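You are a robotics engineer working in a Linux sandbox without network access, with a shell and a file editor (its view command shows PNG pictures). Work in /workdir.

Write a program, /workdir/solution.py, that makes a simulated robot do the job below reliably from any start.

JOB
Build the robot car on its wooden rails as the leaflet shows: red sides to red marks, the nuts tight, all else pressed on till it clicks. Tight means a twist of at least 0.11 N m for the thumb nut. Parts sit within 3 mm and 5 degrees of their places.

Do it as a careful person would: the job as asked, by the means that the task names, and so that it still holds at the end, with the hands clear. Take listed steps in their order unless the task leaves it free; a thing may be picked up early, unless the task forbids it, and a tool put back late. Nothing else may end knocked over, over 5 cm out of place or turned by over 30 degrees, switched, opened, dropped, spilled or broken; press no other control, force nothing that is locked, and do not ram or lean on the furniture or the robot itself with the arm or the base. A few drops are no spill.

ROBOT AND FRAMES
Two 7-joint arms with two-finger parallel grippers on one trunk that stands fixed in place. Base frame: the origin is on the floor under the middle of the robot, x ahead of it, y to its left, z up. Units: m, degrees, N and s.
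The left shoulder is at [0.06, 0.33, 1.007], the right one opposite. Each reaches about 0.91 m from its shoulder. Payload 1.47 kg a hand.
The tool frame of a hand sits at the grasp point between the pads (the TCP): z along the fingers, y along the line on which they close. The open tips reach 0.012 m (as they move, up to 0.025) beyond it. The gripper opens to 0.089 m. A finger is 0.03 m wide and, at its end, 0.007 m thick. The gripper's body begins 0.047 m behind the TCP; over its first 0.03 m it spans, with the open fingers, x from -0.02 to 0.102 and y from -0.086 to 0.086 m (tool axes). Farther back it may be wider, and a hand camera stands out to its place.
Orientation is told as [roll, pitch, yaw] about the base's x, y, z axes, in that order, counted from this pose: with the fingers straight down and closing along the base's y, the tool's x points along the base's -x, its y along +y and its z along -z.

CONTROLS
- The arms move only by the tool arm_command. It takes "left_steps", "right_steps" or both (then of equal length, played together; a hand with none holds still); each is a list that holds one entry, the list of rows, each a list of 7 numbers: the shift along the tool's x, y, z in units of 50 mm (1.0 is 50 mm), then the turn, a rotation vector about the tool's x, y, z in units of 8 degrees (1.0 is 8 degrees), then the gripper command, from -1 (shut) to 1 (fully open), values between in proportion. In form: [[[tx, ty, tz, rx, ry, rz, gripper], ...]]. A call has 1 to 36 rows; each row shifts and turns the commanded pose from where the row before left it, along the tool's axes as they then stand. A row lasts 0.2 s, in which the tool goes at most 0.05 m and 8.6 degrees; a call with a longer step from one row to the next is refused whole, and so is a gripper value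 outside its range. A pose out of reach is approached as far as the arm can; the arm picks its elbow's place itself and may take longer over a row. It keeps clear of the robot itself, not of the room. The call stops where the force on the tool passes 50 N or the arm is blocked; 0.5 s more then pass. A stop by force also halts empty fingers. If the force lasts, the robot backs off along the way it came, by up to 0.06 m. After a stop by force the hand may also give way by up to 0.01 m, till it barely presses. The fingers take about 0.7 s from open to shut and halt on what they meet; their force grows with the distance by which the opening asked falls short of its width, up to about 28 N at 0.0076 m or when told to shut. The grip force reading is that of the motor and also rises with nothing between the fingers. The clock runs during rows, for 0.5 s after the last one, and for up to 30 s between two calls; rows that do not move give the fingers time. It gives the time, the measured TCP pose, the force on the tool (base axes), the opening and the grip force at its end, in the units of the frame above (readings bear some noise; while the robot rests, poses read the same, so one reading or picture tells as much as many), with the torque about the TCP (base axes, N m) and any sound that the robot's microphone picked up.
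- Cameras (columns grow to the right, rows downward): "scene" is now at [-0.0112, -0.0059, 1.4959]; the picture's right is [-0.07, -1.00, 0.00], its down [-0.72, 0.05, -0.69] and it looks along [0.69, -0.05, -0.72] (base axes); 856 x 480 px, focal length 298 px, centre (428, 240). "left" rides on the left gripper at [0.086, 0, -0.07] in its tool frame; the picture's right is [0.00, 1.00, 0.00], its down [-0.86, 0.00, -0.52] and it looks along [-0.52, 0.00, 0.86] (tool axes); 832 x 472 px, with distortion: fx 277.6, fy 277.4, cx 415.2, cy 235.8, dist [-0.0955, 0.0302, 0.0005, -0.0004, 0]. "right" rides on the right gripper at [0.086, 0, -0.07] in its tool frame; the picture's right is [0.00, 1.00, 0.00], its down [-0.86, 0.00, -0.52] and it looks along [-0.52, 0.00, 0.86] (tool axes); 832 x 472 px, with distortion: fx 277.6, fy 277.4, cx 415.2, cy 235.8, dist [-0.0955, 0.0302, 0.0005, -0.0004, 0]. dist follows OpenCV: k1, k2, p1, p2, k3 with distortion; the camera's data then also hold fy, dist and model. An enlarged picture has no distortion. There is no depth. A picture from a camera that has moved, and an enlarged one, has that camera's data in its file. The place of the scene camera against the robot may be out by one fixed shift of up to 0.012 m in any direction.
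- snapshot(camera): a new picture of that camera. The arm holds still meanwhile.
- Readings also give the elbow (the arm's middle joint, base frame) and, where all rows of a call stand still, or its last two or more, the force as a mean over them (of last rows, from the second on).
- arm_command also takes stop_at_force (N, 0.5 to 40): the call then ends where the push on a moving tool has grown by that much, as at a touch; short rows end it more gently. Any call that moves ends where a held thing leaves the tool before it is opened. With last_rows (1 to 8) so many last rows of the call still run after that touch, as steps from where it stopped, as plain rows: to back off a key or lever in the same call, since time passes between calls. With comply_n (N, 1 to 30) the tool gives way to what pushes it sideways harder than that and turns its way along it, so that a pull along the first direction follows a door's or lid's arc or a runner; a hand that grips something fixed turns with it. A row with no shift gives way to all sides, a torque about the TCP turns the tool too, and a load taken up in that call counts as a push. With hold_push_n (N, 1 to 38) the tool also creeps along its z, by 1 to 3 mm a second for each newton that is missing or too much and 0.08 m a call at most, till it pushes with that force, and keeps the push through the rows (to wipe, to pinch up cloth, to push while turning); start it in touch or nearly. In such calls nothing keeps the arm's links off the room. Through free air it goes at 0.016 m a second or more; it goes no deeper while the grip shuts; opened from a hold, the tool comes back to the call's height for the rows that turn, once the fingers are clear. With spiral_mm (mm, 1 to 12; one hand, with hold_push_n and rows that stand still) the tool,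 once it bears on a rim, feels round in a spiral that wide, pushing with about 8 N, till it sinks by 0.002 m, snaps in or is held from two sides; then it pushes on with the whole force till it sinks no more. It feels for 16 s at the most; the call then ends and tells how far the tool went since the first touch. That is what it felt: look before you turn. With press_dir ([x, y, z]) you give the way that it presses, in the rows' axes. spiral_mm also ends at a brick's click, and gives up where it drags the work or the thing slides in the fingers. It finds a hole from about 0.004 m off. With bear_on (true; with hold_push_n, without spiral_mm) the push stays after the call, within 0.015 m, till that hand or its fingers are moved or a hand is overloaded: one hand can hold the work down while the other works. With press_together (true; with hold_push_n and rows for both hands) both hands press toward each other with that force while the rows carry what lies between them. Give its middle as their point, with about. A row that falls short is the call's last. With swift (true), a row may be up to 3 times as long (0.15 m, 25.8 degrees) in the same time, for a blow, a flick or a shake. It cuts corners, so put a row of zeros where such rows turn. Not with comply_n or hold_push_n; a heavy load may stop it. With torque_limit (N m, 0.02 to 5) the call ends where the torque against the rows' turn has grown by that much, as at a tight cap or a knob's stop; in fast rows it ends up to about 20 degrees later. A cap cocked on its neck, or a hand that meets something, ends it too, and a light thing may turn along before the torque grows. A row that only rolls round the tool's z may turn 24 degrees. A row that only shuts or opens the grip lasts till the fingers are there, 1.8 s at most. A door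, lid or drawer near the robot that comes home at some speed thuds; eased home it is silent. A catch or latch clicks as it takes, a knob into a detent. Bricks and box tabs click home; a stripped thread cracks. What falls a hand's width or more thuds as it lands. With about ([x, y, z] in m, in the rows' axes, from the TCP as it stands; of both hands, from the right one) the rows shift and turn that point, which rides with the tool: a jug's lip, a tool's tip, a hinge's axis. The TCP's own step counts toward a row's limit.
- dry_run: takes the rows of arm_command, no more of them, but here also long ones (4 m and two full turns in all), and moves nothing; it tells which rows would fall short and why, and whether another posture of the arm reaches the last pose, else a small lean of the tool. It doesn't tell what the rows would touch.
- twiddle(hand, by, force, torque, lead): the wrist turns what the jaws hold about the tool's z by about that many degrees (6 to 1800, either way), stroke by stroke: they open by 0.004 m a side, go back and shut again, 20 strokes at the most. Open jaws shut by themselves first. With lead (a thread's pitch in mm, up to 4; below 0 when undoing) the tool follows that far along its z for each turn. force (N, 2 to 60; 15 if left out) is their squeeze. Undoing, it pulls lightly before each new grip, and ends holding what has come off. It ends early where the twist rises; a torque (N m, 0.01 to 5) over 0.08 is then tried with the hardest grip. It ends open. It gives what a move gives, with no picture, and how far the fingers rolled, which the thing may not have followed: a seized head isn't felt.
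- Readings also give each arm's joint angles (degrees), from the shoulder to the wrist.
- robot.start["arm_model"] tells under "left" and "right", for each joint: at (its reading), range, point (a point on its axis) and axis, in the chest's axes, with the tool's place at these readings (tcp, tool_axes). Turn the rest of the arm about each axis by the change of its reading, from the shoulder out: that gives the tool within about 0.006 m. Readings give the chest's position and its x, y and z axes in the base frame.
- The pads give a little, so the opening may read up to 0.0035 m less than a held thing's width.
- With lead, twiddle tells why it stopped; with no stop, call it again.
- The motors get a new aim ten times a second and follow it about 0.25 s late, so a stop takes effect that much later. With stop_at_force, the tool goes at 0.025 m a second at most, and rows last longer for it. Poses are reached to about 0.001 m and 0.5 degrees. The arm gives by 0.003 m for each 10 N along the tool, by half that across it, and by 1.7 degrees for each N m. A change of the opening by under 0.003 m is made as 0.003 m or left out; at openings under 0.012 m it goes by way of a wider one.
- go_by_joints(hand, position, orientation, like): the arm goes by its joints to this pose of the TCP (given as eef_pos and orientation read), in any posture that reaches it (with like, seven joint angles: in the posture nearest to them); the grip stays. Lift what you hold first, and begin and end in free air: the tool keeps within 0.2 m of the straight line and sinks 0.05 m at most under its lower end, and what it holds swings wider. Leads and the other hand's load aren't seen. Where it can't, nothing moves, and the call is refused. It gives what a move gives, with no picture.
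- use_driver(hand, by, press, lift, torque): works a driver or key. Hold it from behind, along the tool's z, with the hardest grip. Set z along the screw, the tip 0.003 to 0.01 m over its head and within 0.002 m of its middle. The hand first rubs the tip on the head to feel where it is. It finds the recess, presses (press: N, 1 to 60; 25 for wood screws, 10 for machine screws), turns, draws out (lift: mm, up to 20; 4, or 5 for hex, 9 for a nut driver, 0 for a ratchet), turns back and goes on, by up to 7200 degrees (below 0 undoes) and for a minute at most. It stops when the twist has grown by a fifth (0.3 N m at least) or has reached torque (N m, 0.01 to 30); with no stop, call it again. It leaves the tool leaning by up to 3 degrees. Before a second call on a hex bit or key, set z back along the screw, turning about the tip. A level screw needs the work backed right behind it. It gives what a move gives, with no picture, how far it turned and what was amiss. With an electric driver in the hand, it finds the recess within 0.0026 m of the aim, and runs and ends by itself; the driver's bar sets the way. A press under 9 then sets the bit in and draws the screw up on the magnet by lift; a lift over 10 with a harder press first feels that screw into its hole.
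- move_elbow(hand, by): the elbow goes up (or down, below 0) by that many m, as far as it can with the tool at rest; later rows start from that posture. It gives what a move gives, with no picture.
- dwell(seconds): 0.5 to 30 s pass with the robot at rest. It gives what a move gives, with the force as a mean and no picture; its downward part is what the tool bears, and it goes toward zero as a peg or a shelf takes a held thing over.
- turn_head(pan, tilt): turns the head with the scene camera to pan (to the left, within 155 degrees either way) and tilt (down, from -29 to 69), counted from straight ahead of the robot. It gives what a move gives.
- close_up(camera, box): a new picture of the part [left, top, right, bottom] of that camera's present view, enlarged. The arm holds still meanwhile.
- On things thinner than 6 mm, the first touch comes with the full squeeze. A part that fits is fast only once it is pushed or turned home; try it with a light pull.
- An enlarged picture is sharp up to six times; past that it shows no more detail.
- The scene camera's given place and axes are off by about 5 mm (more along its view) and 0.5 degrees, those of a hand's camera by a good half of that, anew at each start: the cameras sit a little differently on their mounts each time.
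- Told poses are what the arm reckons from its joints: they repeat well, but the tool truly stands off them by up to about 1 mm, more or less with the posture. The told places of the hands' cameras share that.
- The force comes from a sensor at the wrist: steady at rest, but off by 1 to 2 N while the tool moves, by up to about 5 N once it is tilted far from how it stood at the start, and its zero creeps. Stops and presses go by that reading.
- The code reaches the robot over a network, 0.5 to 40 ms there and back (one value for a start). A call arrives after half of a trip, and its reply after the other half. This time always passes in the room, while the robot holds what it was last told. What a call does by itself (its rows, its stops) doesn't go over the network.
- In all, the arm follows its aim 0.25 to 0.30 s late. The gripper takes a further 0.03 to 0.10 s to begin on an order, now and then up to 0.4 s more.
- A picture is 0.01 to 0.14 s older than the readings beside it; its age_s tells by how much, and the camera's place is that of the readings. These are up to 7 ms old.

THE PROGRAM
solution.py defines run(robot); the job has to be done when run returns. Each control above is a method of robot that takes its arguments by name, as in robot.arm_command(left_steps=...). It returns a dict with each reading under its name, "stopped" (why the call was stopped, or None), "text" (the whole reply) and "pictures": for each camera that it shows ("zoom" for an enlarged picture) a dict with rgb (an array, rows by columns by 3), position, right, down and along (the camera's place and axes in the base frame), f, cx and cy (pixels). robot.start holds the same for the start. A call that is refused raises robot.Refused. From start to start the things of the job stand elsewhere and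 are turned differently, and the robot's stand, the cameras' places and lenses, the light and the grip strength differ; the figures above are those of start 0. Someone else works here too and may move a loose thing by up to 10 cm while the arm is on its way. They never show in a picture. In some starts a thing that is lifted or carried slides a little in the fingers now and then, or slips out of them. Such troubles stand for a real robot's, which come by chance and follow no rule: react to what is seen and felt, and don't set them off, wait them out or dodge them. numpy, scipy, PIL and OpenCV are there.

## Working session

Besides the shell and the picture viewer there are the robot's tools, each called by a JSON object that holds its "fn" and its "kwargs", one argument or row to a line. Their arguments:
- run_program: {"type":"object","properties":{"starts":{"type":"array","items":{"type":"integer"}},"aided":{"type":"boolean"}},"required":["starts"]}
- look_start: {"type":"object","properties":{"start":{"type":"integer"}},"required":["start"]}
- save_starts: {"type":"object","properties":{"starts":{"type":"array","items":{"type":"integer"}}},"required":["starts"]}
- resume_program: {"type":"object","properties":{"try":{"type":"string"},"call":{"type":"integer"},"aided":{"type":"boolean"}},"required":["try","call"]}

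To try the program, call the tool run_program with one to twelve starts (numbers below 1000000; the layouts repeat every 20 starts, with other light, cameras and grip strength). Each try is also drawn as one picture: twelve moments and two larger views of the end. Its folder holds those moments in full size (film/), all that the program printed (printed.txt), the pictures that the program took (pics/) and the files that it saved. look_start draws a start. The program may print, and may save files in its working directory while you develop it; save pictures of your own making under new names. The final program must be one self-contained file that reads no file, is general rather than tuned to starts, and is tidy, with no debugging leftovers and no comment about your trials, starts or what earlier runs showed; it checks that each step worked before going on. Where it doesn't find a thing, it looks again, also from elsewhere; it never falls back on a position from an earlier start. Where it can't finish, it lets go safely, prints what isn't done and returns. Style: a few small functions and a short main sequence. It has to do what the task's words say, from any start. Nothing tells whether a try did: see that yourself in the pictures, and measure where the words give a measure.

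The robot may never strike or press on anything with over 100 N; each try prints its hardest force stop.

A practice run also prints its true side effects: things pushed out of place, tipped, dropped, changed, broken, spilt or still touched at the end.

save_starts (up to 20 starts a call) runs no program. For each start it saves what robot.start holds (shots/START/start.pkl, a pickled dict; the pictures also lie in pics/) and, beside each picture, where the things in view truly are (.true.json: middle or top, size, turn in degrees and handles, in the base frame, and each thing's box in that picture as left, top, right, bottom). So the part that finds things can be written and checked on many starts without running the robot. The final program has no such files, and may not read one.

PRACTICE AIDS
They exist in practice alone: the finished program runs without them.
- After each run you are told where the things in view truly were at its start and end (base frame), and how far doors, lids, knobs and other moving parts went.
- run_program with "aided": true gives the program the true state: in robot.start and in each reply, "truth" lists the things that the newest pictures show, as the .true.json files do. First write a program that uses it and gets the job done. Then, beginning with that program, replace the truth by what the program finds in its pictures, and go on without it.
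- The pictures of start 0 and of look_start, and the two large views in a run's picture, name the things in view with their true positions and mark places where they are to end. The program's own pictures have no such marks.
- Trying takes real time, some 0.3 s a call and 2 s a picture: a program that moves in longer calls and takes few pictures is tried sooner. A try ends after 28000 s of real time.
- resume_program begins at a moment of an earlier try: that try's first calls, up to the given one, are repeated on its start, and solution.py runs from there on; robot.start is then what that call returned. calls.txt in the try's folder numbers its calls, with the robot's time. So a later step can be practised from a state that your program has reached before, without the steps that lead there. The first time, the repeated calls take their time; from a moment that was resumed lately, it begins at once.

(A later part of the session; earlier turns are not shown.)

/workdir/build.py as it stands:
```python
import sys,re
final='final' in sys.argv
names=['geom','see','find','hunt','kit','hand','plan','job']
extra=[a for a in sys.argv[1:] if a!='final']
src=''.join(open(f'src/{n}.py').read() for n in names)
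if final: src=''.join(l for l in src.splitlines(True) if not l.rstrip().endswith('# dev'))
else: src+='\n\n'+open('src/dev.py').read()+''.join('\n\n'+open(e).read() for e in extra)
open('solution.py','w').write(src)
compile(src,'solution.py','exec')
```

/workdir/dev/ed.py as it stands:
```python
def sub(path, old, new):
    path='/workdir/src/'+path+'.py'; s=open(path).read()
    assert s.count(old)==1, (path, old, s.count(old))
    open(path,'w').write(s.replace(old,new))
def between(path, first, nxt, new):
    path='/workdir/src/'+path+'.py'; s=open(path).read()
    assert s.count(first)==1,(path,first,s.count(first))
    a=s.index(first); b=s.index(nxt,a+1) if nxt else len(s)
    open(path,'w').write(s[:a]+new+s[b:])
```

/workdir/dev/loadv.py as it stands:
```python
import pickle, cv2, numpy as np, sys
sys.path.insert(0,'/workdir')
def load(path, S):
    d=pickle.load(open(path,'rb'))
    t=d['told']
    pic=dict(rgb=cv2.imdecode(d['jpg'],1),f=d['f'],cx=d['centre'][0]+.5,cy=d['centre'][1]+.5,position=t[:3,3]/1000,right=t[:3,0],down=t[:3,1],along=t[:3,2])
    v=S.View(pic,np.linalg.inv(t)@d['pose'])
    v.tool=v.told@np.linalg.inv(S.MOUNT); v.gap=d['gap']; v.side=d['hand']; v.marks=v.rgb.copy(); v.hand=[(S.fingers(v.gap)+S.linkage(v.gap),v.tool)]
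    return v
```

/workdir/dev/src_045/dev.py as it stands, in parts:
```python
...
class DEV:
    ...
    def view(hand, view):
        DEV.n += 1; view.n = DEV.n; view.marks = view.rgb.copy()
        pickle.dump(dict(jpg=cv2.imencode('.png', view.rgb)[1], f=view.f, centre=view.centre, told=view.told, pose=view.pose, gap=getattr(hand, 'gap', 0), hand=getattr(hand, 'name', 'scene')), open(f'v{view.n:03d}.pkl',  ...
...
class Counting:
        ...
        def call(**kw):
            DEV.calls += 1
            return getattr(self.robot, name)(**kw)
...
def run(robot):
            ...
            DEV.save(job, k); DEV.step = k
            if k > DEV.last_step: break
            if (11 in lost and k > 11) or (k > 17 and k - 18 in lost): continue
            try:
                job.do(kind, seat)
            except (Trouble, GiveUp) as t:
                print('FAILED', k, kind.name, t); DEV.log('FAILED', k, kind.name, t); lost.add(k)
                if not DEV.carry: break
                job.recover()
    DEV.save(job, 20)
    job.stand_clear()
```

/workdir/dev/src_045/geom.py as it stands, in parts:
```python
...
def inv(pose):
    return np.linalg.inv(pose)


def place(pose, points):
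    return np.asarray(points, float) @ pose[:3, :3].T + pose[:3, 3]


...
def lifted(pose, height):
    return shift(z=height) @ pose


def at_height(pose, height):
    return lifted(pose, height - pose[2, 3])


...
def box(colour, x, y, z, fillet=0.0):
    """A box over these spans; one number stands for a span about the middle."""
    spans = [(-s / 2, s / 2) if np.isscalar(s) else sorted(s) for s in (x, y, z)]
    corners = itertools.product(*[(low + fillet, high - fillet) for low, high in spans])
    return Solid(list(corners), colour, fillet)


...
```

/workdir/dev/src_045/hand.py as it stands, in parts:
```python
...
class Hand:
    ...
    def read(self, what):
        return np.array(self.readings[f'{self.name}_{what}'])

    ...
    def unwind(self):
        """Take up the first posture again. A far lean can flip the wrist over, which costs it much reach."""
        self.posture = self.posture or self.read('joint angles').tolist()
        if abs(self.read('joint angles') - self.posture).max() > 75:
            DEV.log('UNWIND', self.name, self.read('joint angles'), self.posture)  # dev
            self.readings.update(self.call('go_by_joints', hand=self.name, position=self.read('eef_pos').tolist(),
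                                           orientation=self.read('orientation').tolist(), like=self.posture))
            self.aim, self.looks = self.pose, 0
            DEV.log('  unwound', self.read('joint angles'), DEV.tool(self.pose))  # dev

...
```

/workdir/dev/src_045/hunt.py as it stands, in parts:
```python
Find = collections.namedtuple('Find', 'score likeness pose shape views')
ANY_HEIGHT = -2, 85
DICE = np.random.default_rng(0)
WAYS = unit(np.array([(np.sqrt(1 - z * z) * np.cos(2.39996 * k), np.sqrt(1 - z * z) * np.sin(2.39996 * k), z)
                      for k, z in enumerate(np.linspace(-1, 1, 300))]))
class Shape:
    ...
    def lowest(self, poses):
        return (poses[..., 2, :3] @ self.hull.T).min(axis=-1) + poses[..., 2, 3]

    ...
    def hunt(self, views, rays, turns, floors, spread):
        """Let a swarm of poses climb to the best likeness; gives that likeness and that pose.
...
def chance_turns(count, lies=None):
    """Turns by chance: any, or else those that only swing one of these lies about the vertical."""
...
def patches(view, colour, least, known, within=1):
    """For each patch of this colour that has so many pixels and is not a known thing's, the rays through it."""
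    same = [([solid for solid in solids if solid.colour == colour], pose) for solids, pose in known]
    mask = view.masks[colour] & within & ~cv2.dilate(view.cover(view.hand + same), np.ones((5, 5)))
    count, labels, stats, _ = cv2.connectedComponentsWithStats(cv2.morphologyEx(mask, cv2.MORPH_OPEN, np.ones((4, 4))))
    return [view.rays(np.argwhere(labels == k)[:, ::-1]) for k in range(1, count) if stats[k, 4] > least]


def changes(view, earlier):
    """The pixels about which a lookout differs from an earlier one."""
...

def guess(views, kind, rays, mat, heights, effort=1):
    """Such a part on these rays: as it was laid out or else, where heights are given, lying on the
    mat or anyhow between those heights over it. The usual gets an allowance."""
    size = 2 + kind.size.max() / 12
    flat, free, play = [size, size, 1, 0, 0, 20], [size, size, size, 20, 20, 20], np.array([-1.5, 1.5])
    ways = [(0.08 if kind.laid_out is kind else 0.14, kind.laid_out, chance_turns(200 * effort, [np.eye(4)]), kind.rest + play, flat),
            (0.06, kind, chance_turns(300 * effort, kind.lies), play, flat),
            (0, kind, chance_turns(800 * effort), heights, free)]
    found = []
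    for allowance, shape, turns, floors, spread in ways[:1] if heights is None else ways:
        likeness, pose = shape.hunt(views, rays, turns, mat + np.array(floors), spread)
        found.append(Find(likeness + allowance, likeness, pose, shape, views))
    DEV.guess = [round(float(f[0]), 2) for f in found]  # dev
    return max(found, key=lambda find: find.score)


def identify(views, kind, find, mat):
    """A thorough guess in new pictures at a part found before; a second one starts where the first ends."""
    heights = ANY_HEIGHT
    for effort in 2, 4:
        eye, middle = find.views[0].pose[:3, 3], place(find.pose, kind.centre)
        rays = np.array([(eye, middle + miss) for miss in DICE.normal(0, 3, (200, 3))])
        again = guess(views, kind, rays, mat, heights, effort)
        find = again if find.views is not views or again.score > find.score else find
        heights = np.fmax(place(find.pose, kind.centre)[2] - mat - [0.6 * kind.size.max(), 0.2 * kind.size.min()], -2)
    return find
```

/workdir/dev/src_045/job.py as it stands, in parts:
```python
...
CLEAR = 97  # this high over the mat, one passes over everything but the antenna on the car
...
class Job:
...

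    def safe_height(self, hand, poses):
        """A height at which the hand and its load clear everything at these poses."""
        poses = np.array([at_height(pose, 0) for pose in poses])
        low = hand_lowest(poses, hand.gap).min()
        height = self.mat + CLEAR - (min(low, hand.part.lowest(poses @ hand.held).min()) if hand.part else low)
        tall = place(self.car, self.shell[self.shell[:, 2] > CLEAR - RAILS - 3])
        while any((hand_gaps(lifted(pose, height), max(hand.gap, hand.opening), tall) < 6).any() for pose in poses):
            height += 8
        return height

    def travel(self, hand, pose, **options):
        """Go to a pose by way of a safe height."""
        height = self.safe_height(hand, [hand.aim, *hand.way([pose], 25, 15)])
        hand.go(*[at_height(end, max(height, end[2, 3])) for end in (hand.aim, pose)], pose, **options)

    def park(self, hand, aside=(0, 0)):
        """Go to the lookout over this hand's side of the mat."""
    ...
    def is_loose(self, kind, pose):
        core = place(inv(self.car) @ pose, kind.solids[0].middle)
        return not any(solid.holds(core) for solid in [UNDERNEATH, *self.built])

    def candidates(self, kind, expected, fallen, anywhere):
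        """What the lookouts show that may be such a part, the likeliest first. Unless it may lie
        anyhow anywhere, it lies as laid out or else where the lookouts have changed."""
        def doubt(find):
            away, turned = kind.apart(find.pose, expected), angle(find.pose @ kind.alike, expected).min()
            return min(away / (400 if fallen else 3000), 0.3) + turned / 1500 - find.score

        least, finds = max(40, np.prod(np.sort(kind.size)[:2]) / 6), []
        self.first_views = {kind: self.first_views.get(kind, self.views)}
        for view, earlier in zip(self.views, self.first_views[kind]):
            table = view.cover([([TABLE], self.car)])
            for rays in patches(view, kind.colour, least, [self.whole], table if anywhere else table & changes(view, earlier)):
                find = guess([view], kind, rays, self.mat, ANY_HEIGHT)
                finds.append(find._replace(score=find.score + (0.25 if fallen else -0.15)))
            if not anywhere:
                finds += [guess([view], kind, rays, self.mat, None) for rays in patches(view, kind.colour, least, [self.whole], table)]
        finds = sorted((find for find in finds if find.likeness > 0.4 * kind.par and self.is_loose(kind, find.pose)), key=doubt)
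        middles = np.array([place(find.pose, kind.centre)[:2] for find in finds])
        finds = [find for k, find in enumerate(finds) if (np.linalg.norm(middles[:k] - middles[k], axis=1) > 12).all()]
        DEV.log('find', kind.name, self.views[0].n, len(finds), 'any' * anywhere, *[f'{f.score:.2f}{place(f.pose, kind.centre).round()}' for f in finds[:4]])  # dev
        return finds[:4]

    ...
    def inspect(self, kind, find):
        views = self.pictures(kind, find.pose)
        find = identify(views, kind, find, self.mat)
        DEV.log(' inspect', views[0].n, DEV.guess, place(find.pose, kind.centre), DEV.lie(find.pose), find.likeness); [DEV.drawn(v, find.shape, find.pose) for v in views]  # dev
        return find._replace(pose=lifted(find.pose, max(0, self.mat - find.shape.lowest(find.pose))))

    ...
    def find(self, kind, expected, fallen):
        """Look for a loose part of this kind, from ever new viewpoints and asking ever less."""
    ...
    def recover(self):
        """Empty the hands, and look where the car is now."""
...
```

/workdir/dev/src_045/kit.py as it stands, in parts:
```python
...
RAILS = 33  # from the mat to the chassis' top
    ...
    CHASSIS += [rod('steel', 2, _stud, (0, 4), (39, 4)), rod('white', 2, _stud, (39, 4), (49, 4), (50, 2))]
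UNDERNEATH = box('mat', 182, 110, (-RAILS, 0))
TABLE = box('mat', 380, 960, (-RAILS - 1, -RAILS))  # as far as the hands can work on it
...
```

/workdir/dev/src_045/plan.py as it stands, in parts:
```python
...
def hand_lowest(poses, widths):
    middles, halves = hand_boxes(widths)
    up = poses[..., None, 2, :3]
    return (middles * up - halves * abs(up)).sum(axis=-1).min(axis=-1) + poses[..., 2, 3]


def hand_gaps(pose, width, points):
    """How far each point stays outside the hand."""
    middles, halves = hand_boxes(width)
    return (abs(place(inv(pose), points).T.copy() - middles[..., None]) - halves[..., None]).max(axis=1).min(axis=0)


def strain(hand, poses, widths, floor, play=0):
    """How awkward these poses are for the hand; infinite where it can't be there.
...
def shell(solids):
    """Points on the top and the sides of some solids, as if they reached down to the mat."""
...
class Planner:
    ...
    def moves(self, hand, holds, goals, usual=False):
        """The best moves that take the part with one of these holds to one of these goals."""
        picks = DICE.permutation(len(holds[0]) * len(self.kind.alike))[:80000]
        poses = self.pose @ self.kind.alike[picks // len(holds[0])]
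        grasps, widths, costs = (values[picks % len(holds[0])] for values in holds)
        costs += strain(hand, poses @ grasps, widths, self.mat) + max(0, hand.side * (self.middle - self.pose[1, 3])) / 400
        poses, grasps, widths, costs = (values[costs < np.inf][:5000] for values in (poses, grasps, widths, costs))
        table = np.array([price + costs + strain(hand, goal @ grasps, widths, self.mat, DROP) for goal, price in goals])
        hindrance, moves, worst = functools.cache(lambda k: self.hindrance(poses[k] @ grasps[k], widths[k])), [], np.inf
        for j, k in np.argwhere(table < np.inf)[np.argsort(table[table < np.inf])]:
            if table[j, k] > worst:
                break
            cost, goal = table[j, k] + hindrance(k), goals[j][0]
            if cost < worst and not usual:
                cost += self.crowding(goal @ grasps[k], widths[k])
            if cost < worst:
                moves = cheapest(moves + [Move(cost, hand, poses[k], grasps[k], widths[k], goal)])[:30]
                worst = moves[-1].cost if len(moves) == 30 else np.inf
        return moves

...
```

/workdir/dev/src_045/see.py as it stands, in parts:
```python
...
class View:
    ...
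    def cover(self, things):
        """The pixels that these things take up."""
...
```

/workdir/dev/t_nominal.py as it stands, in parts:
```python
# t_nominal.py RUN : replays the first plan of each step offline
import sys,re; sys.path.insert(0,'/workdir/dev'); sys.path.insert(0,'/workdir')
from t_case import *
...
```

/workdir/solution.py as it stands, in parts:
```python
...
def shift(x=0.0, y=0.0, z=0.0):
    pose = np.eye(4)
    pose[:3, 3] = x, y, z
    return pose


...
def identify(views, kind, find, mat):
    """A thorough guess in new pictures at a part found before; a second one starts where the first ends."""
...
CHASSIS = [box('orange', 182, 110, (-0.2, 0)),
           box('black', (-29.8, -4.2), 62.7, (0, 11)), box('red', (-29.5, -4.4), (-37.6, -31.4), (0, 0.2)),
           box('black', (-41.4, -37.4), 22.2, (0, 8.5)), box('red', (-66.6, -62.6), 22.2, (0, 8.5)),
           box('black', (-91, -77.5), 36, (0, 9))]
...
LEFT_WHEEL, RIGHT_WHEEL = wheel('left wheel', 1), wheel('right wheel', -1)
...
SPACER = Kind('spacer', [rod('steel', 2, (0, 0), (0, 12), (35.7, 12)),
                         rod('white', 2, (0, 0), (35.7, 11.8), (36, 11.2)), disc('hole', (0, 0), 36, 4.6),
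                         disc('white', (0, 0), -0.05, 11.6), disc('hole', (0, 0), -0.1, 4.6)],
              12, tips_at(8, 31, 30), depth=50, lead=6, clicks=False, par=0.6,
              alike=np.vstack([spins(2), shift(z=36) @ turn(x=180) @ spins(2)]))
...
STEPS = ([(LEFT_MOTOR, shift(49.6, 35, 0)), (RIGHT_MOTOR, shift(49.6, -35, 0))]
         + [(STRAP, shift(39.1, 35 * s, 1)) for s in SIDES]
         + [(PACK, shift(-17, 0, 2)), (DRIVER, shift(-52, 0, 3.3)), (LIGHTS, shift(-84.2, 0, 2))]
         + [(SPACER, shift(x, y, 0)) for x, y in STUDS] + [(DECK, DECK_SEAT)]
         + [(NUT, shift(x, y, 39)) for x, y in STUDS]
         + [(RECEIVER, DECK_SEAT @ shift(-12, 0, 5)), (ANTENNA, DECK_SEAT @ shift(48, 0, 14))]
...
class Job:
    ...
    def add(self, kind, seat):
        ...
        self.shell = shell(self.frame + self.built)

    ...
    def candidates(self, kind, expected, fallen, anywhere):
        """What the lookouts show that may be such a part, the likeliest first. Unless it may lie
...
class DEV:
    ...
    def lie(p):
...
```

```bash
cd /workdir; grep -n "UNDERNEATH\|guess(" src/*.py dev/x_*.py | head -20; python3 - <<'E'
import sys; sys.path.insert(0,'/workdir/dev')
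from ed import *
sub('hunt',"ANY_HEIGHT = -2, 85\n","ANY_HEIGHT = -2, 85\nMAT = 8.5  # thick\n")
between('hunt','def guess(views','def identify','''def guesses(views, kind, rays, mat, heights, effort=1):
    """Such a part on these rays, the likeliest first: as it was laid out or else, where heights are given,
    lying on the mat, beside it, or anyhow between those heights over it. The usual gets an allowance."""
    size = 2 + kind.size.max() / 12
    flat, free, play = [size, size, 1, 0, 0, 20], [size, size, size, 20, 20, 20], np.array([-1.5, 1.5])
    ways = [(0.08 if kind.laid_out is kind else 0.14, kind.laid_out, 200, [np.eye(4)], kind.rest + play, flat),
            (0.06, kind, 300, kind.lies, play, flat), (0, kind, 200, kind.lies, play - MAT, flat),
            (0, kind, 800, None, heights, free)]
    found = []
    for allowance, shape, count, lies, floors, spread in ways[:1] if heights is None else ways:
        likeness, pose = shape.hunt(views, rays, chance_turns(count * effort, lies), mat + np.array(floors), spread)
        found.append(Find(likeness + allowance, likeness, pose, shape, views))
    DEV.guess = [round(float(f[0]), 2) for f in found]  # dev
    return sorted(found, key=lambda find: -find.score)


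''')
sub('hunt',"again = guess(views, kind, rays, mat, heights, effort)","again = guesses(views, kind, rays, mat, heights, effort)[0]")
sub('kit',"UNDERNEATH = box('mat', 182, 110, (-RAILS, 0))","UNDERNEATH = box('mat', 182, 110, (-RAILS - MAT, 0))")
between('job',"            table = view.cover([([TABLE], self.car)])","        middles = np.array([place(find.pose",'''            table = view.cover([([TABLE], self.car)])
            odd = table if anywhere else table & changes(view, earlier)
            ways = (odd, ANY_HEIGHT, 0.25 if fallen else -0.15), (table, None, 0)
            for within, heights, bonus in ways[:1] if anywhere else ways:
                for rays in patches(view, kind.colour, least, [self.whole], within):
                    loose = [find for find in guesses([view], kind, rays, self.mat, heights) if self.is_loose(kind, find.pose)]
                    finds += [find._replace(score=find.score + bonus) for find in loose[:1]]
        finds = sorted((find for find in finds if find.likeness > 0.4 * kind.par), key=doubt)
''')
sub('job',"        return find._replace(pose=lifted(find.pose, max(0, self.mat - find.shape.lowest(find.pose))))",
"        sunk = self.mat - find.shape.lowest(find.pose)\n        return find._replace(pose=lifted(find.pose, sunk * (0 < sunk < MAT / 2)))")
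sub('plan',"        costs += strain(hand, poses @ grasps, widths, self.mat) + max(0, hand.side * (self.middle - self.pose[1, 3])) / 400\n",
"        costs += strain(hand, poses @ grasps, widths, min(self.mat, self.kind.lowest(self.pose)))\n        costs += max(0, hand.side * (self.middle - self.pose[1, 3])) / 400\n")
sub('hand',"""            self.readings.update(self.call('go_by_joints', hand=self.name, position=self.read('eef_pos').tolist(),
                                           orientation=self.read('orientation').tolist(), like=self.posture))
""","""            self.call('go_by_joints', hand=self.name, position=self.read('eef_pos').tolist(),
                      orientation=self.read('orientation').tolist(), like=self.posture)
            self.readings.update(self.call('dwell', seconds=1))
""")
between('job',"    def safe_height(self","    def travel(",'''    def safe_height(self, hand, poses):
        """A height at which the hand and its load clear everything at these poses."""
        def gaps(pose):
            yield hand_gaps(pose, max(hand.gap, hand.opening), tall)
            if hand.part:
                yield (abs(place(inv(pose @ hand.held), tall) - hand.part.centre) - hand.part.size / 2).max(axis=1)

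        poses = np.array([at_height(pose, 0) for pose in poses])
        low = hand_lowest(poses, hand.gap).min()
        height = self.mat + CLEAR - (min(low, hand.part.lowest(poses @ hand.held).min()) if hand.part else low)
        tall = place(self.car, self.shell[self.shell[:, 2] > CLEAR - RAILS - 3])
        while any((gap < 6).any() for pose in poses for gap in gaps(lifted(pose, height))):
            height += 8
        return height

''')
sub('dev',"                job.recover()\n","                with contextlib.suppress(GiveUp): job.recover()\n")
E
python3 build.py; sed -n '/def candidates/,/def viewpoints/p' src/job.py
```

```text
src/hunt.py:120:def guess(views, kind, rays, mat, heights, effort=1):
src/hunt.py:142:        again = guess(views, kind, rays, mat, heights, effort)
src/job.py:116:        return not any(solid.holds(core) for solid in [UNDERNEATH, *self.built])
src/job.py:130:                find = guess([view], kind, rays, self.mat, ANY_HEIGHT)
src/job.py:133:                finds += [guess([view], kind, rays, self.mat, None) for rays in patches(view, kind.colour, least, [self.whole], table)]
src/kit.py:21:UNDERNEATH = box('mat', 182, 110, (-RAILS, 0))
    def candidates(self, kind, expected, fallen, anywhere):
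        """What the lookouts show that may be such a part, the likeliest first. Unless it may lie
        anyhow anywhere, it lies as laid out or else where the lookouts have changed."""
        def doubt(find):
            away, turned = kind.apart(find.pose, expected), angle(find.pose @ kind.alike, expected).min()
            return min(away / (400 if fallen else 3000), 0.3) + turned / 1500 - find.score

        least, finds = max(40, np.prod(np.sort(kind.size)[:2]) / 6), []
        self.first_views = {kind: self.first_views.get(kind, self.views)}
        for view, earlier in zip(self.views, self.first_views[kind]):
            table = view.cover([([TABLE], self.car)])
            odd = table if anywhere else table & changes(view, earlier)
            ways = (odd, ANY_HEIGHT, 0.25 if fallen else -0.15), (table, None, 0)
            for within, heights, bonus in ways[:1] if anywhere else ways:
                for rays in patches(view, kind.colour, least, [self.whole], within):
                    loose = [find for find in guesses([view], kind, rays, self.mat, heights) if self.is_loose(kind, find.pose)]
                    finds += [find._replace(score=find.score + bonus) for find in loose[:1]]
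        finds = sorted((find for find in finds if find.likeness > 0.4 * kind.par), key=doubt)
        middles = np.array([place(find.pose, kind.centre)[:2] for find in finds])
        finds = [find for k, find in enumerate(finds) if (np.linalg.norm(middles[:k] - middles[k], axis=1) > 12).all()]
        DEV.log('find', kind.name, self.views[0].n, len(finds), 'any' * anywhere, *[f'{f.score:.2f}{place(f.pose, kind.centre).round()}' for f in finds[:4]])  # dev
        return finds[:4]

    def viewpoints(self, hand, kind, pose):
```

```bash
cd /workdir; cat > /tmp/t5.py <<'E'
import sys,types,os; sys.path.insert(0,'/workdir/dev'); sys.path.insert(0,'/workdir'); os.chdir('/tmp')
import solution as S
from solution import *
from loadv import load
from t_graph import hands
DEV.log=lambda *a: print(*a)
run='/workdir/runs/045_start76'; st=pickle.load(open(run+'/state18.pkl','rb')); mat=st['mat']
V=lambda n: load(f'{run}/v{n:03d}.pkl',S)
kind=LEFT_WHEEL
for ns in (216,217),(223,224),(271,272),(277,278):
    views=[V(n) for n in ns]
    f=identify(views,kind,Find(0,0,shift(*np.array([888,22,775])-kind.centre),kind,views[:1]),mat); print(ns,DEV.guess,round(f.likeness,2),place(f.pose,kind.centre),DEV.lie(f.pose),kind.lowest(f.pose)-mat)
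run='/workdir/runs/045_start73'; st=pickle.load(open(run+'/state7.pkl','rb'))
job=Job.__new__(Job); job.car=np.array(st['car']); job.mat=st['mat']; job.frame=list(CHASSIS); job.built=[]
for k,s in STEPS[:7]: job.add(k,s)
first=[V(95),V(96)]; job.views=[V(104),V(105)]
for n,v in enumerate(first+job.views): v.car=job.car; v.n=n
job.first_views={SPACER:first}
job.candidates(SPACER,job.car@STEPS[7][1],True,False)
E
time python3 /tmp/t5.py
```

```text
(216, 217) [0.39, 0.36, 0.48, 0.43] 0.48 [887.2   24.87 772.99] up +x tilt 0 z@177 -7.958987756250622
(223, 224) [0.38, 0.36, 0.44, 0.41] 0.44 [887.15  24.93 773.08] up +x tilt 0 z@178 -7.874381887462619
(271, 272) [0.34, 0.32, 0.48, 0.31] 0.48 [886.03  16.37 771.1 ] up +z tilt 0 x@-4 -9.845430395387211
(277, 278) [0.32, 0.3, 0.46, 0.32] 0.46 [885.93  16.44 771.63] up +z tilt 0 x@-3 -9.319615591965999
find spacer 2 10  0.67[815.  -4. 747.] 0.67[813. -65. 748.] 0.83[ 897. -213.  755.] 0.74[ 711. -239.  767.]
real	0m18.584s
user	0m28.216s
sys	0m0.818s
```

```bash
cd /workdir; python3 build.py final; grep -n "DEV\|# dev\|print(" solution.py; wc solution.py; python3 -m pyflakes solution.py 2>&1 | head; awk 'length>130' solution.py | wc -l; head -12 solution.py
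```

```text
1366:            print('A thumb nut does not get as tight as it should.')
1497:        print(f'Stopped: {trouble}. Not fitted: {", ".join(kind.name for kind, _ in steps)}.')
 1498  9891 79463 solution.py
python3.13: No module named pyflakes
1
import collections
import contextlib
import functools
import itertools

import cv2
import numpy as np
from scipy.spatial import ConvexHull, cKDTree
from scipy.spatial.transform import Rotation

# ---------------------------------------------------------------- poses (mm, degrees)
```

```bash
cd /workdir; python3 - <<'E'
p='src/geom.py'; s=open(p).read()
doc='''"""Builds the robot car.

The kit is modelled as convex solids. For each step of the leaflet, a hand's camera finds the part by its
colours and outlines, a planner chooses a hand and a hold, and the part is lined up by sight and set in by
feel. A click, a picture or the wrist's torque tells whether the step worked; if not, it starts anew from
wherever the part lies then.
"""
'''
open(p,'w').write(doc+s)
E
python3 build.py final; cp solution.py dev/final_046.py
```

```text
(no output)
```

{"fn": "run_program", "kwargs": {
  "starts": [100,101,102,103,104,105,106]
}}

```text
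start 100: the program ran to its end; ended at 1969 s after 1208 calls; force stops 0; side effects: none; picture: runs/046_start100/film.png
truly, at the start (base frame, m): gear motor middle [0.607, 0.085, 0.762], turned 177.0 degrees; gear motor middle [0.606, -0.195, 0.762], turned 3.0 degrees; long spacer middle [0.712, 0.08, 0.769], turned -90.0 degrees; long spacer middle [0.712, -0.19, 0.769], turned -90.0 degrees; long spacer middle [0.712, 0.13, 0.769], turned -90.0 degrees; long spacer middle [0.712, -0.24, 0.769], turned -90.0 degrees; upper deck middle [0.774, 0.235, 0.77], turned -90.0 degrees; motor strap middle [0.587, 0.15, 0.763], turned -90.0 degrees; motor strap middle [0.587, -0.26, 0.763], turned -90.0 degrees; green power pack middle [0.652, -0.27, 0.765], turned -90.0 degrees; motor driver unit middle [0.652, 0.16, 0.764], turned -90.0 degrees; headlight bar middle [0.586, -0.355, 0.764], turned -90.0 degrees; thumb nut middle [0.747, -0.32, 0.757], turned -90.0 degrees; thumb nut middle [0.747, -0.37, 0.757], turned -90.0 degrees; thumb nut middle [0.697, -0.32, 0.757], turned -90.0 degrees; thumb nut middle [0.697, -0.37, 0.757], turned -90.0 degrees
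truly, at the end (base frame, m): gear motor middle [0.754, -0.016, 0.795], turned 90.0 degrees; gear motor middle [0.754, -0.097, 0.795], turned 90.0 degrees; long spacer middle [0.67, -0.012, 0.802], turned -81.0 degrees; long spacer middle [0.67, -0.102, 0.802], turned -73.0 degrees; long spacer middle [0.798, -0.019, 0.802], turned -82.0 degrees; long spacer middle [0.798, -0.095, 0.802], turned -93.0 degrees; upper deck middle [0.734, -0.057, 0.827], turned -90.0 degrees; motor strap middle [0.756, -0.022, 0.798], turned -90.0 degrees; motor strap middle [0.756, -0.092, 0.798], turned -90.0 degrees; green power pack middle [0.7, -0.057, 0.799], turned -90.0 degrees; motor driver unit middle [0.665, -0.057, 0.799], turned -90.0 degrees; headlight bar middle [0.633, -0.057, 0.798], turned -90.0 degrees; thumb nut middle [0.67, -0.012, 0.829], turned -137.0 degrees; thumb nut middle [0.67, -0.102, 0.829], turned -154.0 degrees; thumb nut middle [0.798, -0.019, 0.829], turned -126.0 degrees; thumb nut middle [0.798, -0.095, 0.829], turned -135.0 degrees

start 101: the program ran to its end; ended at 2695 s after 1564 calls; force stops 0; side effects: none; picture: runs/046_start101/film.png
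truly, at the start (base frame, m): gear motor middle [0.607, 0.085, 0.762], turned 177.0 degrees; gear motor middle [0.606, -0.195, 0.762], turned 3.0 degrees; long spacer middle [0.712, 0.08, 0.769], turned -90.0 degrees; long spacer middle [0.712, -0.19, 0.769], turned -90.0 degrees; long spacer middle [0.712, 0.13, 0.769], turned -90.0 degrees; long spacer middle [0.712, -0.24, 0.769], turned -90.0 degrees; upper deck middle [0.774, 0.235, 0.77], turned -90.0 degrees; motor strap middle [0.587, 0.15, 0.763], turned -90.0 degrees; motor strap middle [0.587, -0.26, 0.763], turned -90.0 degrees; green power pack middle [0.652, -0.27, 0.765], turned -90.0 degrees; motor driver unit middle [0.652, 0.16, 0.764], turned -90.0 degrees; headlight bar middle [0.586, -0.355, 0.764], turned -90.0 degrees; thumb nut middle [0.747, -0.32, 0.757], turned -90.0 degrees; thumb nut middle [0.747, -0.37, 0.757], turned -90.0 degrees; thumb nut middle [0.697, -0.32, 0.757], turned -90.0 degrees; thumb nut middle [0.697, -0.37, 0.757], turned -90.0 degrees
truly, at the end (base frame, m): gear motor middle [0.754, -0.015, 0.795], turned -122.0 degrees; gear motor middle [0.753, -0.095, 0.795], turned -59.0 degrees; long spacer middle [0.671, -0.009, 0.802], turned -76.0 degrees; long spacer middle [0.67, -0.1, 0.802], turned -102.0 degrees; long spacer middle [0.798, -0.018, 0.802], turned -93.0 degrees; long spacer middle [0.798, -0.093, 0.802], turned -84.0 degrees; upper deck middle [0.734, -0.055, 0.827], turned -91.0 degrees; motor strap middle [0.756, -0.02, 0.798], turned -90.0 degrees; motor strap middle [0.756, -0.09, 0.798], turned -90.0 degrees; green power pack middle [0.7, -0.055, 0.799], turned -91.0 degrees; motor driver unit middle [0.665, -0.055, 0.799], turned -90.0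 degrees; headlight bar middle [0.633, -0.054, 0.798], turned -90.0 degrees; thumb nut middle [0.671, -0.01, 0.829], turned -142.0 degrees; thumb nut middle [0.67, -0.1, 0.829], turned -154.0 degrees; thumb nut middle [0.798, -0.017, 0.829], turned -138.0 degrees; thumb nut middle [0.798, -0.093, 0.829], turned -133.0 degrees
Stopped: the left wheel could not be fitted in many attempts. Not fitted: left wheel, right wheel.

start 102: the program ran to its end; ended at 1999 s after 1218 calls; force stops 0; side effects: none; picture: runs/046_start102/film.png
truly, at the start (base frame, m): gear motor middle [0.607, 0.085, 0.762], turned 177.0 degrees; gear motor middle [0.606, -0.195, 0.762], turned 3.0 degrees; long spacer middle [0.712, 0.08, 0.769], turned -90.0 degrees; long spacer middle [0.712, -0.19, 0.769], turned -90.0 degrees; long spacer middle [0.712, 0.13, 0.769], turned -90.0 degrees; long spacer middle [0.712, -0.24, 0.769], turned -90.0 degrees; upper deck middle [0.774, 0.235, 0.77], turned -90.0 degrees; motor strap middle [0.587, 0.15, 0.763], turned -90.0 degrees; motor strap middle [0.587, -0.26, 0.763], turned -90.0 degrees; green power pack middle [0.652, -0.27, 0.765], turned -90.0 degrees; motor driver unit middle [0.652, 0.16, 0.764], turned -90.0 degrees; headlight bar middle [0.586, -0.355, 0.764], turned -90.0 degrees; thumb nut middle [0.747, -0.32, 0.757], turned -90.0 degrees; thumb nut middle [0.747, -0.37, 0.757], turned -90.0 degrees; thumb nut middle [0.697, -0.32, 0.757], turned -90.0 degrees; thumb nut middle [0.697, -0.37, 0.757], turned -90.0 degrees
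truly, at the end (base frame, m): gear motor middle [0.756, -0.013, 0.795], turned 90.0 degrees; gear motor middle [0.756, -0.094, 0.795], turned 90.0 degrees; long spacer middle [0.672, -0.008, 0.802], turned -72.0 degrees; long spacer middle [0.672, -0.099, 0.802], turned -101.0 degrees; long spacer middle [0.8, -0.015, 0.802], turned -97.0 degrees; long spacer middle [0.8, -0.091, 0.802], turned -84.0 degrees; upper deck middle [0.736, -0.054, 0.827], turned -90.0 degrees; motor strap middle [0.758, -0.018, 0.798], turned -90.0 degrees; motor strap middle [0.758, -0.088, 0.798], turned -90.0 degrees; green power pack middle [0.702, -0.053, 0.799], turned -90.0 degrees; motor driver unit middle [0.667, -0.054, 0.799], turned -90.0 degrees; headlight bar middle [0.635, -0.054, 0.798], turned -90.0 degrees; thumb nut middle [0.672, -0.009, 0.829], turned -160.0 degrees; thumb nut middle [0.672, -0.099, 0.829], turned -152.0 degrees; thumb nut middle [0.8, -0.015, 0.829], turned -134.0 degrees; thumb nut middle [0.8, -0.091, 0.829], turned -136.0 degrees

start 103: the program ran to its end; ended at 1972 s after 1195 calls; force stops 0; side effects: none; picture: runs/046_start103/film.png
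truly, at the start (base frame, m): gear motor middle [0.607, 0.085, 0.762], turned 177.0 degrees; gear motor middle [0.606, -0.195, 0.762], turned 3.0 degrees; long spacer middle [0.712, 0.08, 0.769], turned -90.0 degrees; long spacer middle [0.712, -0.19, 0.769], turned -90.0 degrees; long spacer middle [0.712, 0.13, 0.769], turned -90.0 degrees; long spacer middle [0.712, -0.24, 0.769], turned -90.0 degrees; upper deck middle [0.774, 0.235, 0.77], turned -90.0 degrees; motor strap middle [0.587, 0.15, 0.763], turned -90.0 degrees; motor strap middle [0.587, -0.26, 0.763], turned -90.0 degrees; green power pack middle [0.652, -0.27, 0.765], turned -90.0 degrees; motor driver unit middle [0.652, 0.16, 0.764], turned -90.0 degrees; headlight bar middle [0.586, -0.355, 0.764], turned -90.0 degrees; thumb nut middle [0.747, -0.32, 0.757], turned -90.0 degrees; thumb nut middle [0.747, -0.37, 0.757], turned -90.0 degrees; thumb nut middle [0.697, -0.32, 0.757], turned -90.0 degrees; thumb nut middle [0.697, -0.37, 0.757], turned -90.0 degrees
truly, at the end (base frame, m): gear motor middle [0.756, -0.014, 0.795], turned 90.0 degrees; gear motor middle [0.756, -0.095, 0.795], turned 91.0 degrees; long spacer middle [0.672, -0.01, 0.802], turned -86.0 degrees; long spacer middle [0.672, -0.1, 0.802], turned -104.0 degrees; long spacer middle [0.799, -0.016, 0.802], turned -84.0 degrees; long spacer middle [0.8, -0.092, 0.802], turned -95.0 degrees; upper deck middle [0.735, -0.055, 0.827], turned -90.0 degrees; motor strap middle [0.758, -0.019, 0.798], turned -90.0 degrees; motor strap middle [0.758, -0.089, 0.798], turned -90.0 degrees; green power pack middle [0.702, -0.054, 0.799], turned -90.0 degrees; motor driver unit middle [0.667, -0.054, 0.799], turned -90.0 degrees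; headlight bar middle [0.635, -0.055, 0.798], turned -90.0 degrees; thumb nut middle [0.8, -0.092, 0.829], turned -132.0 degrees; thumb nut middle [0.672, -0.099, 0.829], turned -151.0 degrees; thumb nut middle [0.8, -0.016, 0.829], turned -135.0 degrees; thumb nut middle [0.672, -0.009, 0.829], turned -140.0 degrees

start 104: the program ran to its end; ended at 1935 s after 1191 calls; force stops 0; side effects: none; picture: runs/046_start104/film.png
truly, at the start (base frame, m): gear motor middle [0.607, 0.085, 0.762], turned 177.0 degrees; gear motor middle [0.606, -0.195, 0.762], turned 3.0 degrees; long spacer middle [0.712, 0.08, 0.769], turned -90.0 degrees; long spacer middle [0.712, -0.19, 0.769], turned -90.0 degrees; long spacer middle [0.712, 0.13, 0.769], turned -90.0 degrees; long spacer middle [0.712, -0.24, 0.769], turned -90.0 degrees; upper deck middle [0.774, 0.235, 0.77], turned -90.0 degrees; motor strap middle [0.587, 0.15, 0.763], turned -90.0 degrees; motor strap middle [0.587, -0.26, 0.763], turned -90.0 degrees; green power pack middle [0.652, -0.27, 0.765], turned -90.0 degrees; motor driver unit middle [0.652, 0.16, 0.764], turned -90.0 degrees; headlight bar middle [0.586, -0.355, 0.764], turned -90.0 degrees; thumb nut middle [0.747, -0.32, 0.757], turned -90.0 degrees; thumb nut middle [0.747, -0.37, 0.757], turned -90.0 degrees; thumb nut middle [0.697, -0.32, 0.757], turned -90.0 degrees; thumb nut middle [0.697, -0.37, 0.757], turned -90.0 degrees
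truly, at the end (base frame, m): gear motor middle [0.754, -0.014, 0.795], turned 90.0 degrees; gear motor middle [0.754, -0.095, 0.795], turned 90.0 degrees; long spacer middle [0.67, -0.01, 0.802], turned -88.0 degrees; long spacer middle [0.67, -0.1, 0.802], turned -102.0 degrees; long spacer middle [0.798, -0.017, 0.802], turned -86.0 degrees; long spacer middle [0.798, -0.092, 0.802], turned -88.0 degrees; upper deck middle [0.734, -0.055, 0.827], turned -90.0 degrees; motor strap middle [0.756, -0.02, 0.798], turned -90.0 degrees; motor strap middle [0.756, -0.09, 0.798], turned -90.0 degrees; green power pack middle [0.7, -0.055, 0.799], turned -90.0 degrees; motor driver unit middle [0.665, -0.055, 0.799], turned -90.0 degrees; headlight bar middle [0.633, -0.055, 0.798], turned -90.0 degrees; thumb nut middle [0.67, -0.1, 0.829], turned -148.0 degrees; thumb nut middle [0.67, -0.01, 0.829], turned -141.0 degrees; thumb nut middle [0.798, -0.016, 0.829], turned -131.0 degrees; thumb nut middle [0.798, -0.092, 0.829], turned -132.0 degrees

start 105: the program ran to its end; ended at 2050 s after 1237 calls; force stops 0; side effects: none; picture: runs/046_start105/film.png
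truly, at the start (base frame, m): gear motor middle [0.607, 0.085, 0.762], turned 177.0 degrees; gear motor middle [0.606, -0.195, 0.762], turned 3.0 degrees; long spacer middle [0.712, 0.08, 0.769], turned -90.0 degrees; long spacer middle [0.712, -0.19, 0.769], turned -90.0 degrees; long spacer middle [0.712, 0.13, 0.769], turned -90.0 degrees; long spacer middle [0.712, -0.24, 0.769], turned -90.0 degrees; upper deck middle [0.774, 0.235, 0.77], turned -90.0 degrees; motor strap middle [0.587, 0.15, 0.763], turned -90.0 degrees; motor strap middle [0.587, -0.26, 0.763], turned -90.0 degrees; green power pack middle [0.652, -0.27, 0.765], turned -90.0 degrees; motor driver unit middle [0.652, 0.16, 0.764], turned -90.0 degrees; headlight bar middle [0.586, -0.355, 0.764], turned -90.0 degrees; thumb nut middle [0.747, -0.32, 0.757], turned -90.0 degrees; thumb nut middle [0.747, -0.37, 0.757], turned -90.0 degrees; thumb nut middle [0.697, -0.32, 0.757], turned -90.0 degrees; thumb nut middle [0.697, -0.37, 0.757], turned -90.0 degrees
truly, at the end (base frame, m): gear motor middle [0.755, -0.013, 0.795], turned 90.0 degrees; gear motor middle [0.756, -0.094, 0.795], turned 90.0 degrees; long spacer middle [0.671, -0.01, 0.802], turned -86.0 degrees; long spacer middle [0.671, -0.1, 0.802], turned -112.0 degrees; long spacer middle [0.8, -0.016, 0.802], turned -83.0 degrees; long spacer middle [0.8, -0.092, 0.802], turned -97.0 degrees; upper deck middle [0.735, -0.055, 0.827], turned -90.0 degrees; motor strap middle [0.757, -0.019, 0.798], turned -90.0 degrees; motor strap middle [0.758, -0.089, 0.798], turned -90.0 degrees; green power pack middle [0.702, -0.054, 0.799], turned -90.0 degrees; motor driver unit middle [0.667, -0.055, 0.799], turned -89.0 degrees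; headlight bar middle [0.634, -0.055, 0.798], turned -90.0 degrees; thumb nut middle [0.8, -0.092, 0.829], turned -124.0 degrees; thumb nut middle [0.672, -0.1, 0.829], turned -143.0 degrees; thumb nut middle [0.799, -0.016, 0.829], turned -125.0 degrees; thumb nut middle [0.671, -0.01, 0.829], turned -141.0 degrees

start 106: the program ran to its end; ended at 2015 s after 1241 calls; force stops 0; side effects: none; picture: runs/046_start106/film.png
truly, at the start (base frame, m): gear motor middle [0.607, 0.085, 0.762], turned 177.0 degrees; gear motor middle [0.606, -0.195, 0.762], turned 3.0 degrees; long spacer middle [0.712, 0.08, 0.769], turned -90.0 degrees; long spacer middle [0.712, -0.19, 0.769], turned -90.0 degrees; long spacer middle [0.712, 0.13, 0.769], turned -90.0 degrees; long spacer middle [0.712, -0.24, 0.769], turned -90.0 degrees; upper deck middle [0.774, 0.235, 0.77], turned -90.0 degrees; motor strap middle [0.587, 0.15, 0.763], turned -90.0 degrees; motor strap middle [0.587, -0.26, 0.763], turned -90.0 degrees; green power pack middle [0.652, -0.27, 0.765], turned -90.0 degrees; motor driver unit middle [0.652, 0.16, 0.764], turned -90.0 degrees; headlight bar middle [0.586, -0.355, 0.764], turned -90.0 degrees; thumb nut middle [0.747, -0.32, 0.757], turned -90.0 degrees; thumb nut middle [0.747, -0.37, 0.757], turned -90.0 degrees; thumb nut middle [0.697, -0.32, 0.757], turned -90.0 degrees; thumb nut middle [0.697, -0.37, 0.757], turned -90.0 degrees
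truly, at the end (base frame, m): gear motor middle [0.756, -0.012, 0.795], turned 90.0 degrees; gear motor middle [0.757, -0.093, 0.795], turned 90.0 degrees; long spacer middle [0.672, -0.009, 0.802], turned -86.0 degrees; long spacer middle [0.672, -0.098, 0.802], turned -101.0 degrees; long spacer middle [0.8, -0.014, 0.802], turned -93.0 degrees; long spacer middle [0.801, -0.09, 0.802], turned -83.0 degrees; upper deck middle [0.736, -0.053, 0.827], turned -90.0 degrees; motor strap middle [0.758, -0.018, 0.798], turned -90.0 degrees; motor strap middle [0.759, -0.088, 0.798], turned -90.0 degrees; green power pack middle [0.703, -0.053, 0.799], turned -89.0 degrees; motor driver unit middle [0.668, -0.053, 0.799], turned -90.0 degrees; headlight bar middle [0.635, -0.054, 0.798], turned -90.0 degrees; thumb nut middle [0.801, -0.09, 0.829], turned -139.0 degrees; thumb nut middle [0.673, -0.098, 0.829], turned -140.0 degrees; thumb nut middle [0.8, -0.014, 0.829], turned -123.0 degrees; thumb nut middle [0.672, -0.008, 0.829], turned -148.0 degrees
```

```bash
cd /workdir; ls runs/046_start101 runs/046_start101/film; ls runs/046_start101/pics | wc -l; ls runs/046_start101/pics | tail -5; wc -l runs/046_start101/calls.txt; tail -5 runs/046_start101/calls.txt | cut -c1-300; cat runs/046_start101/printed.txt
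```

```text
runs/046_start101:
calls.txt
film
film.png
pics
printed.txt
solution.py

runs/046_start101/film:
00_0s.png
01_81s.png
02_137s.png
03_270s.png
04_425s.png
05_721s.png
06_893s.png
07_1219s.png
08_1506s.png
09_2059s.png
10_2408s.png
11_2695s.png
546
856_zoom.png
861_zoom.json
861_zoom.png
863_zoom.json
863_zoom.png
1564 runs/046_start101/calls.txt
1560 2689.1 s arm_command
1561 2691.0 s arm_command
1562 2694.6 s arm_command
1563 2694.6 s close_up
1564 2694.7 s close_up
Stopped: the left wheel could not be fitted in many attempts. Not fitted: left wheel, right wheel.
```

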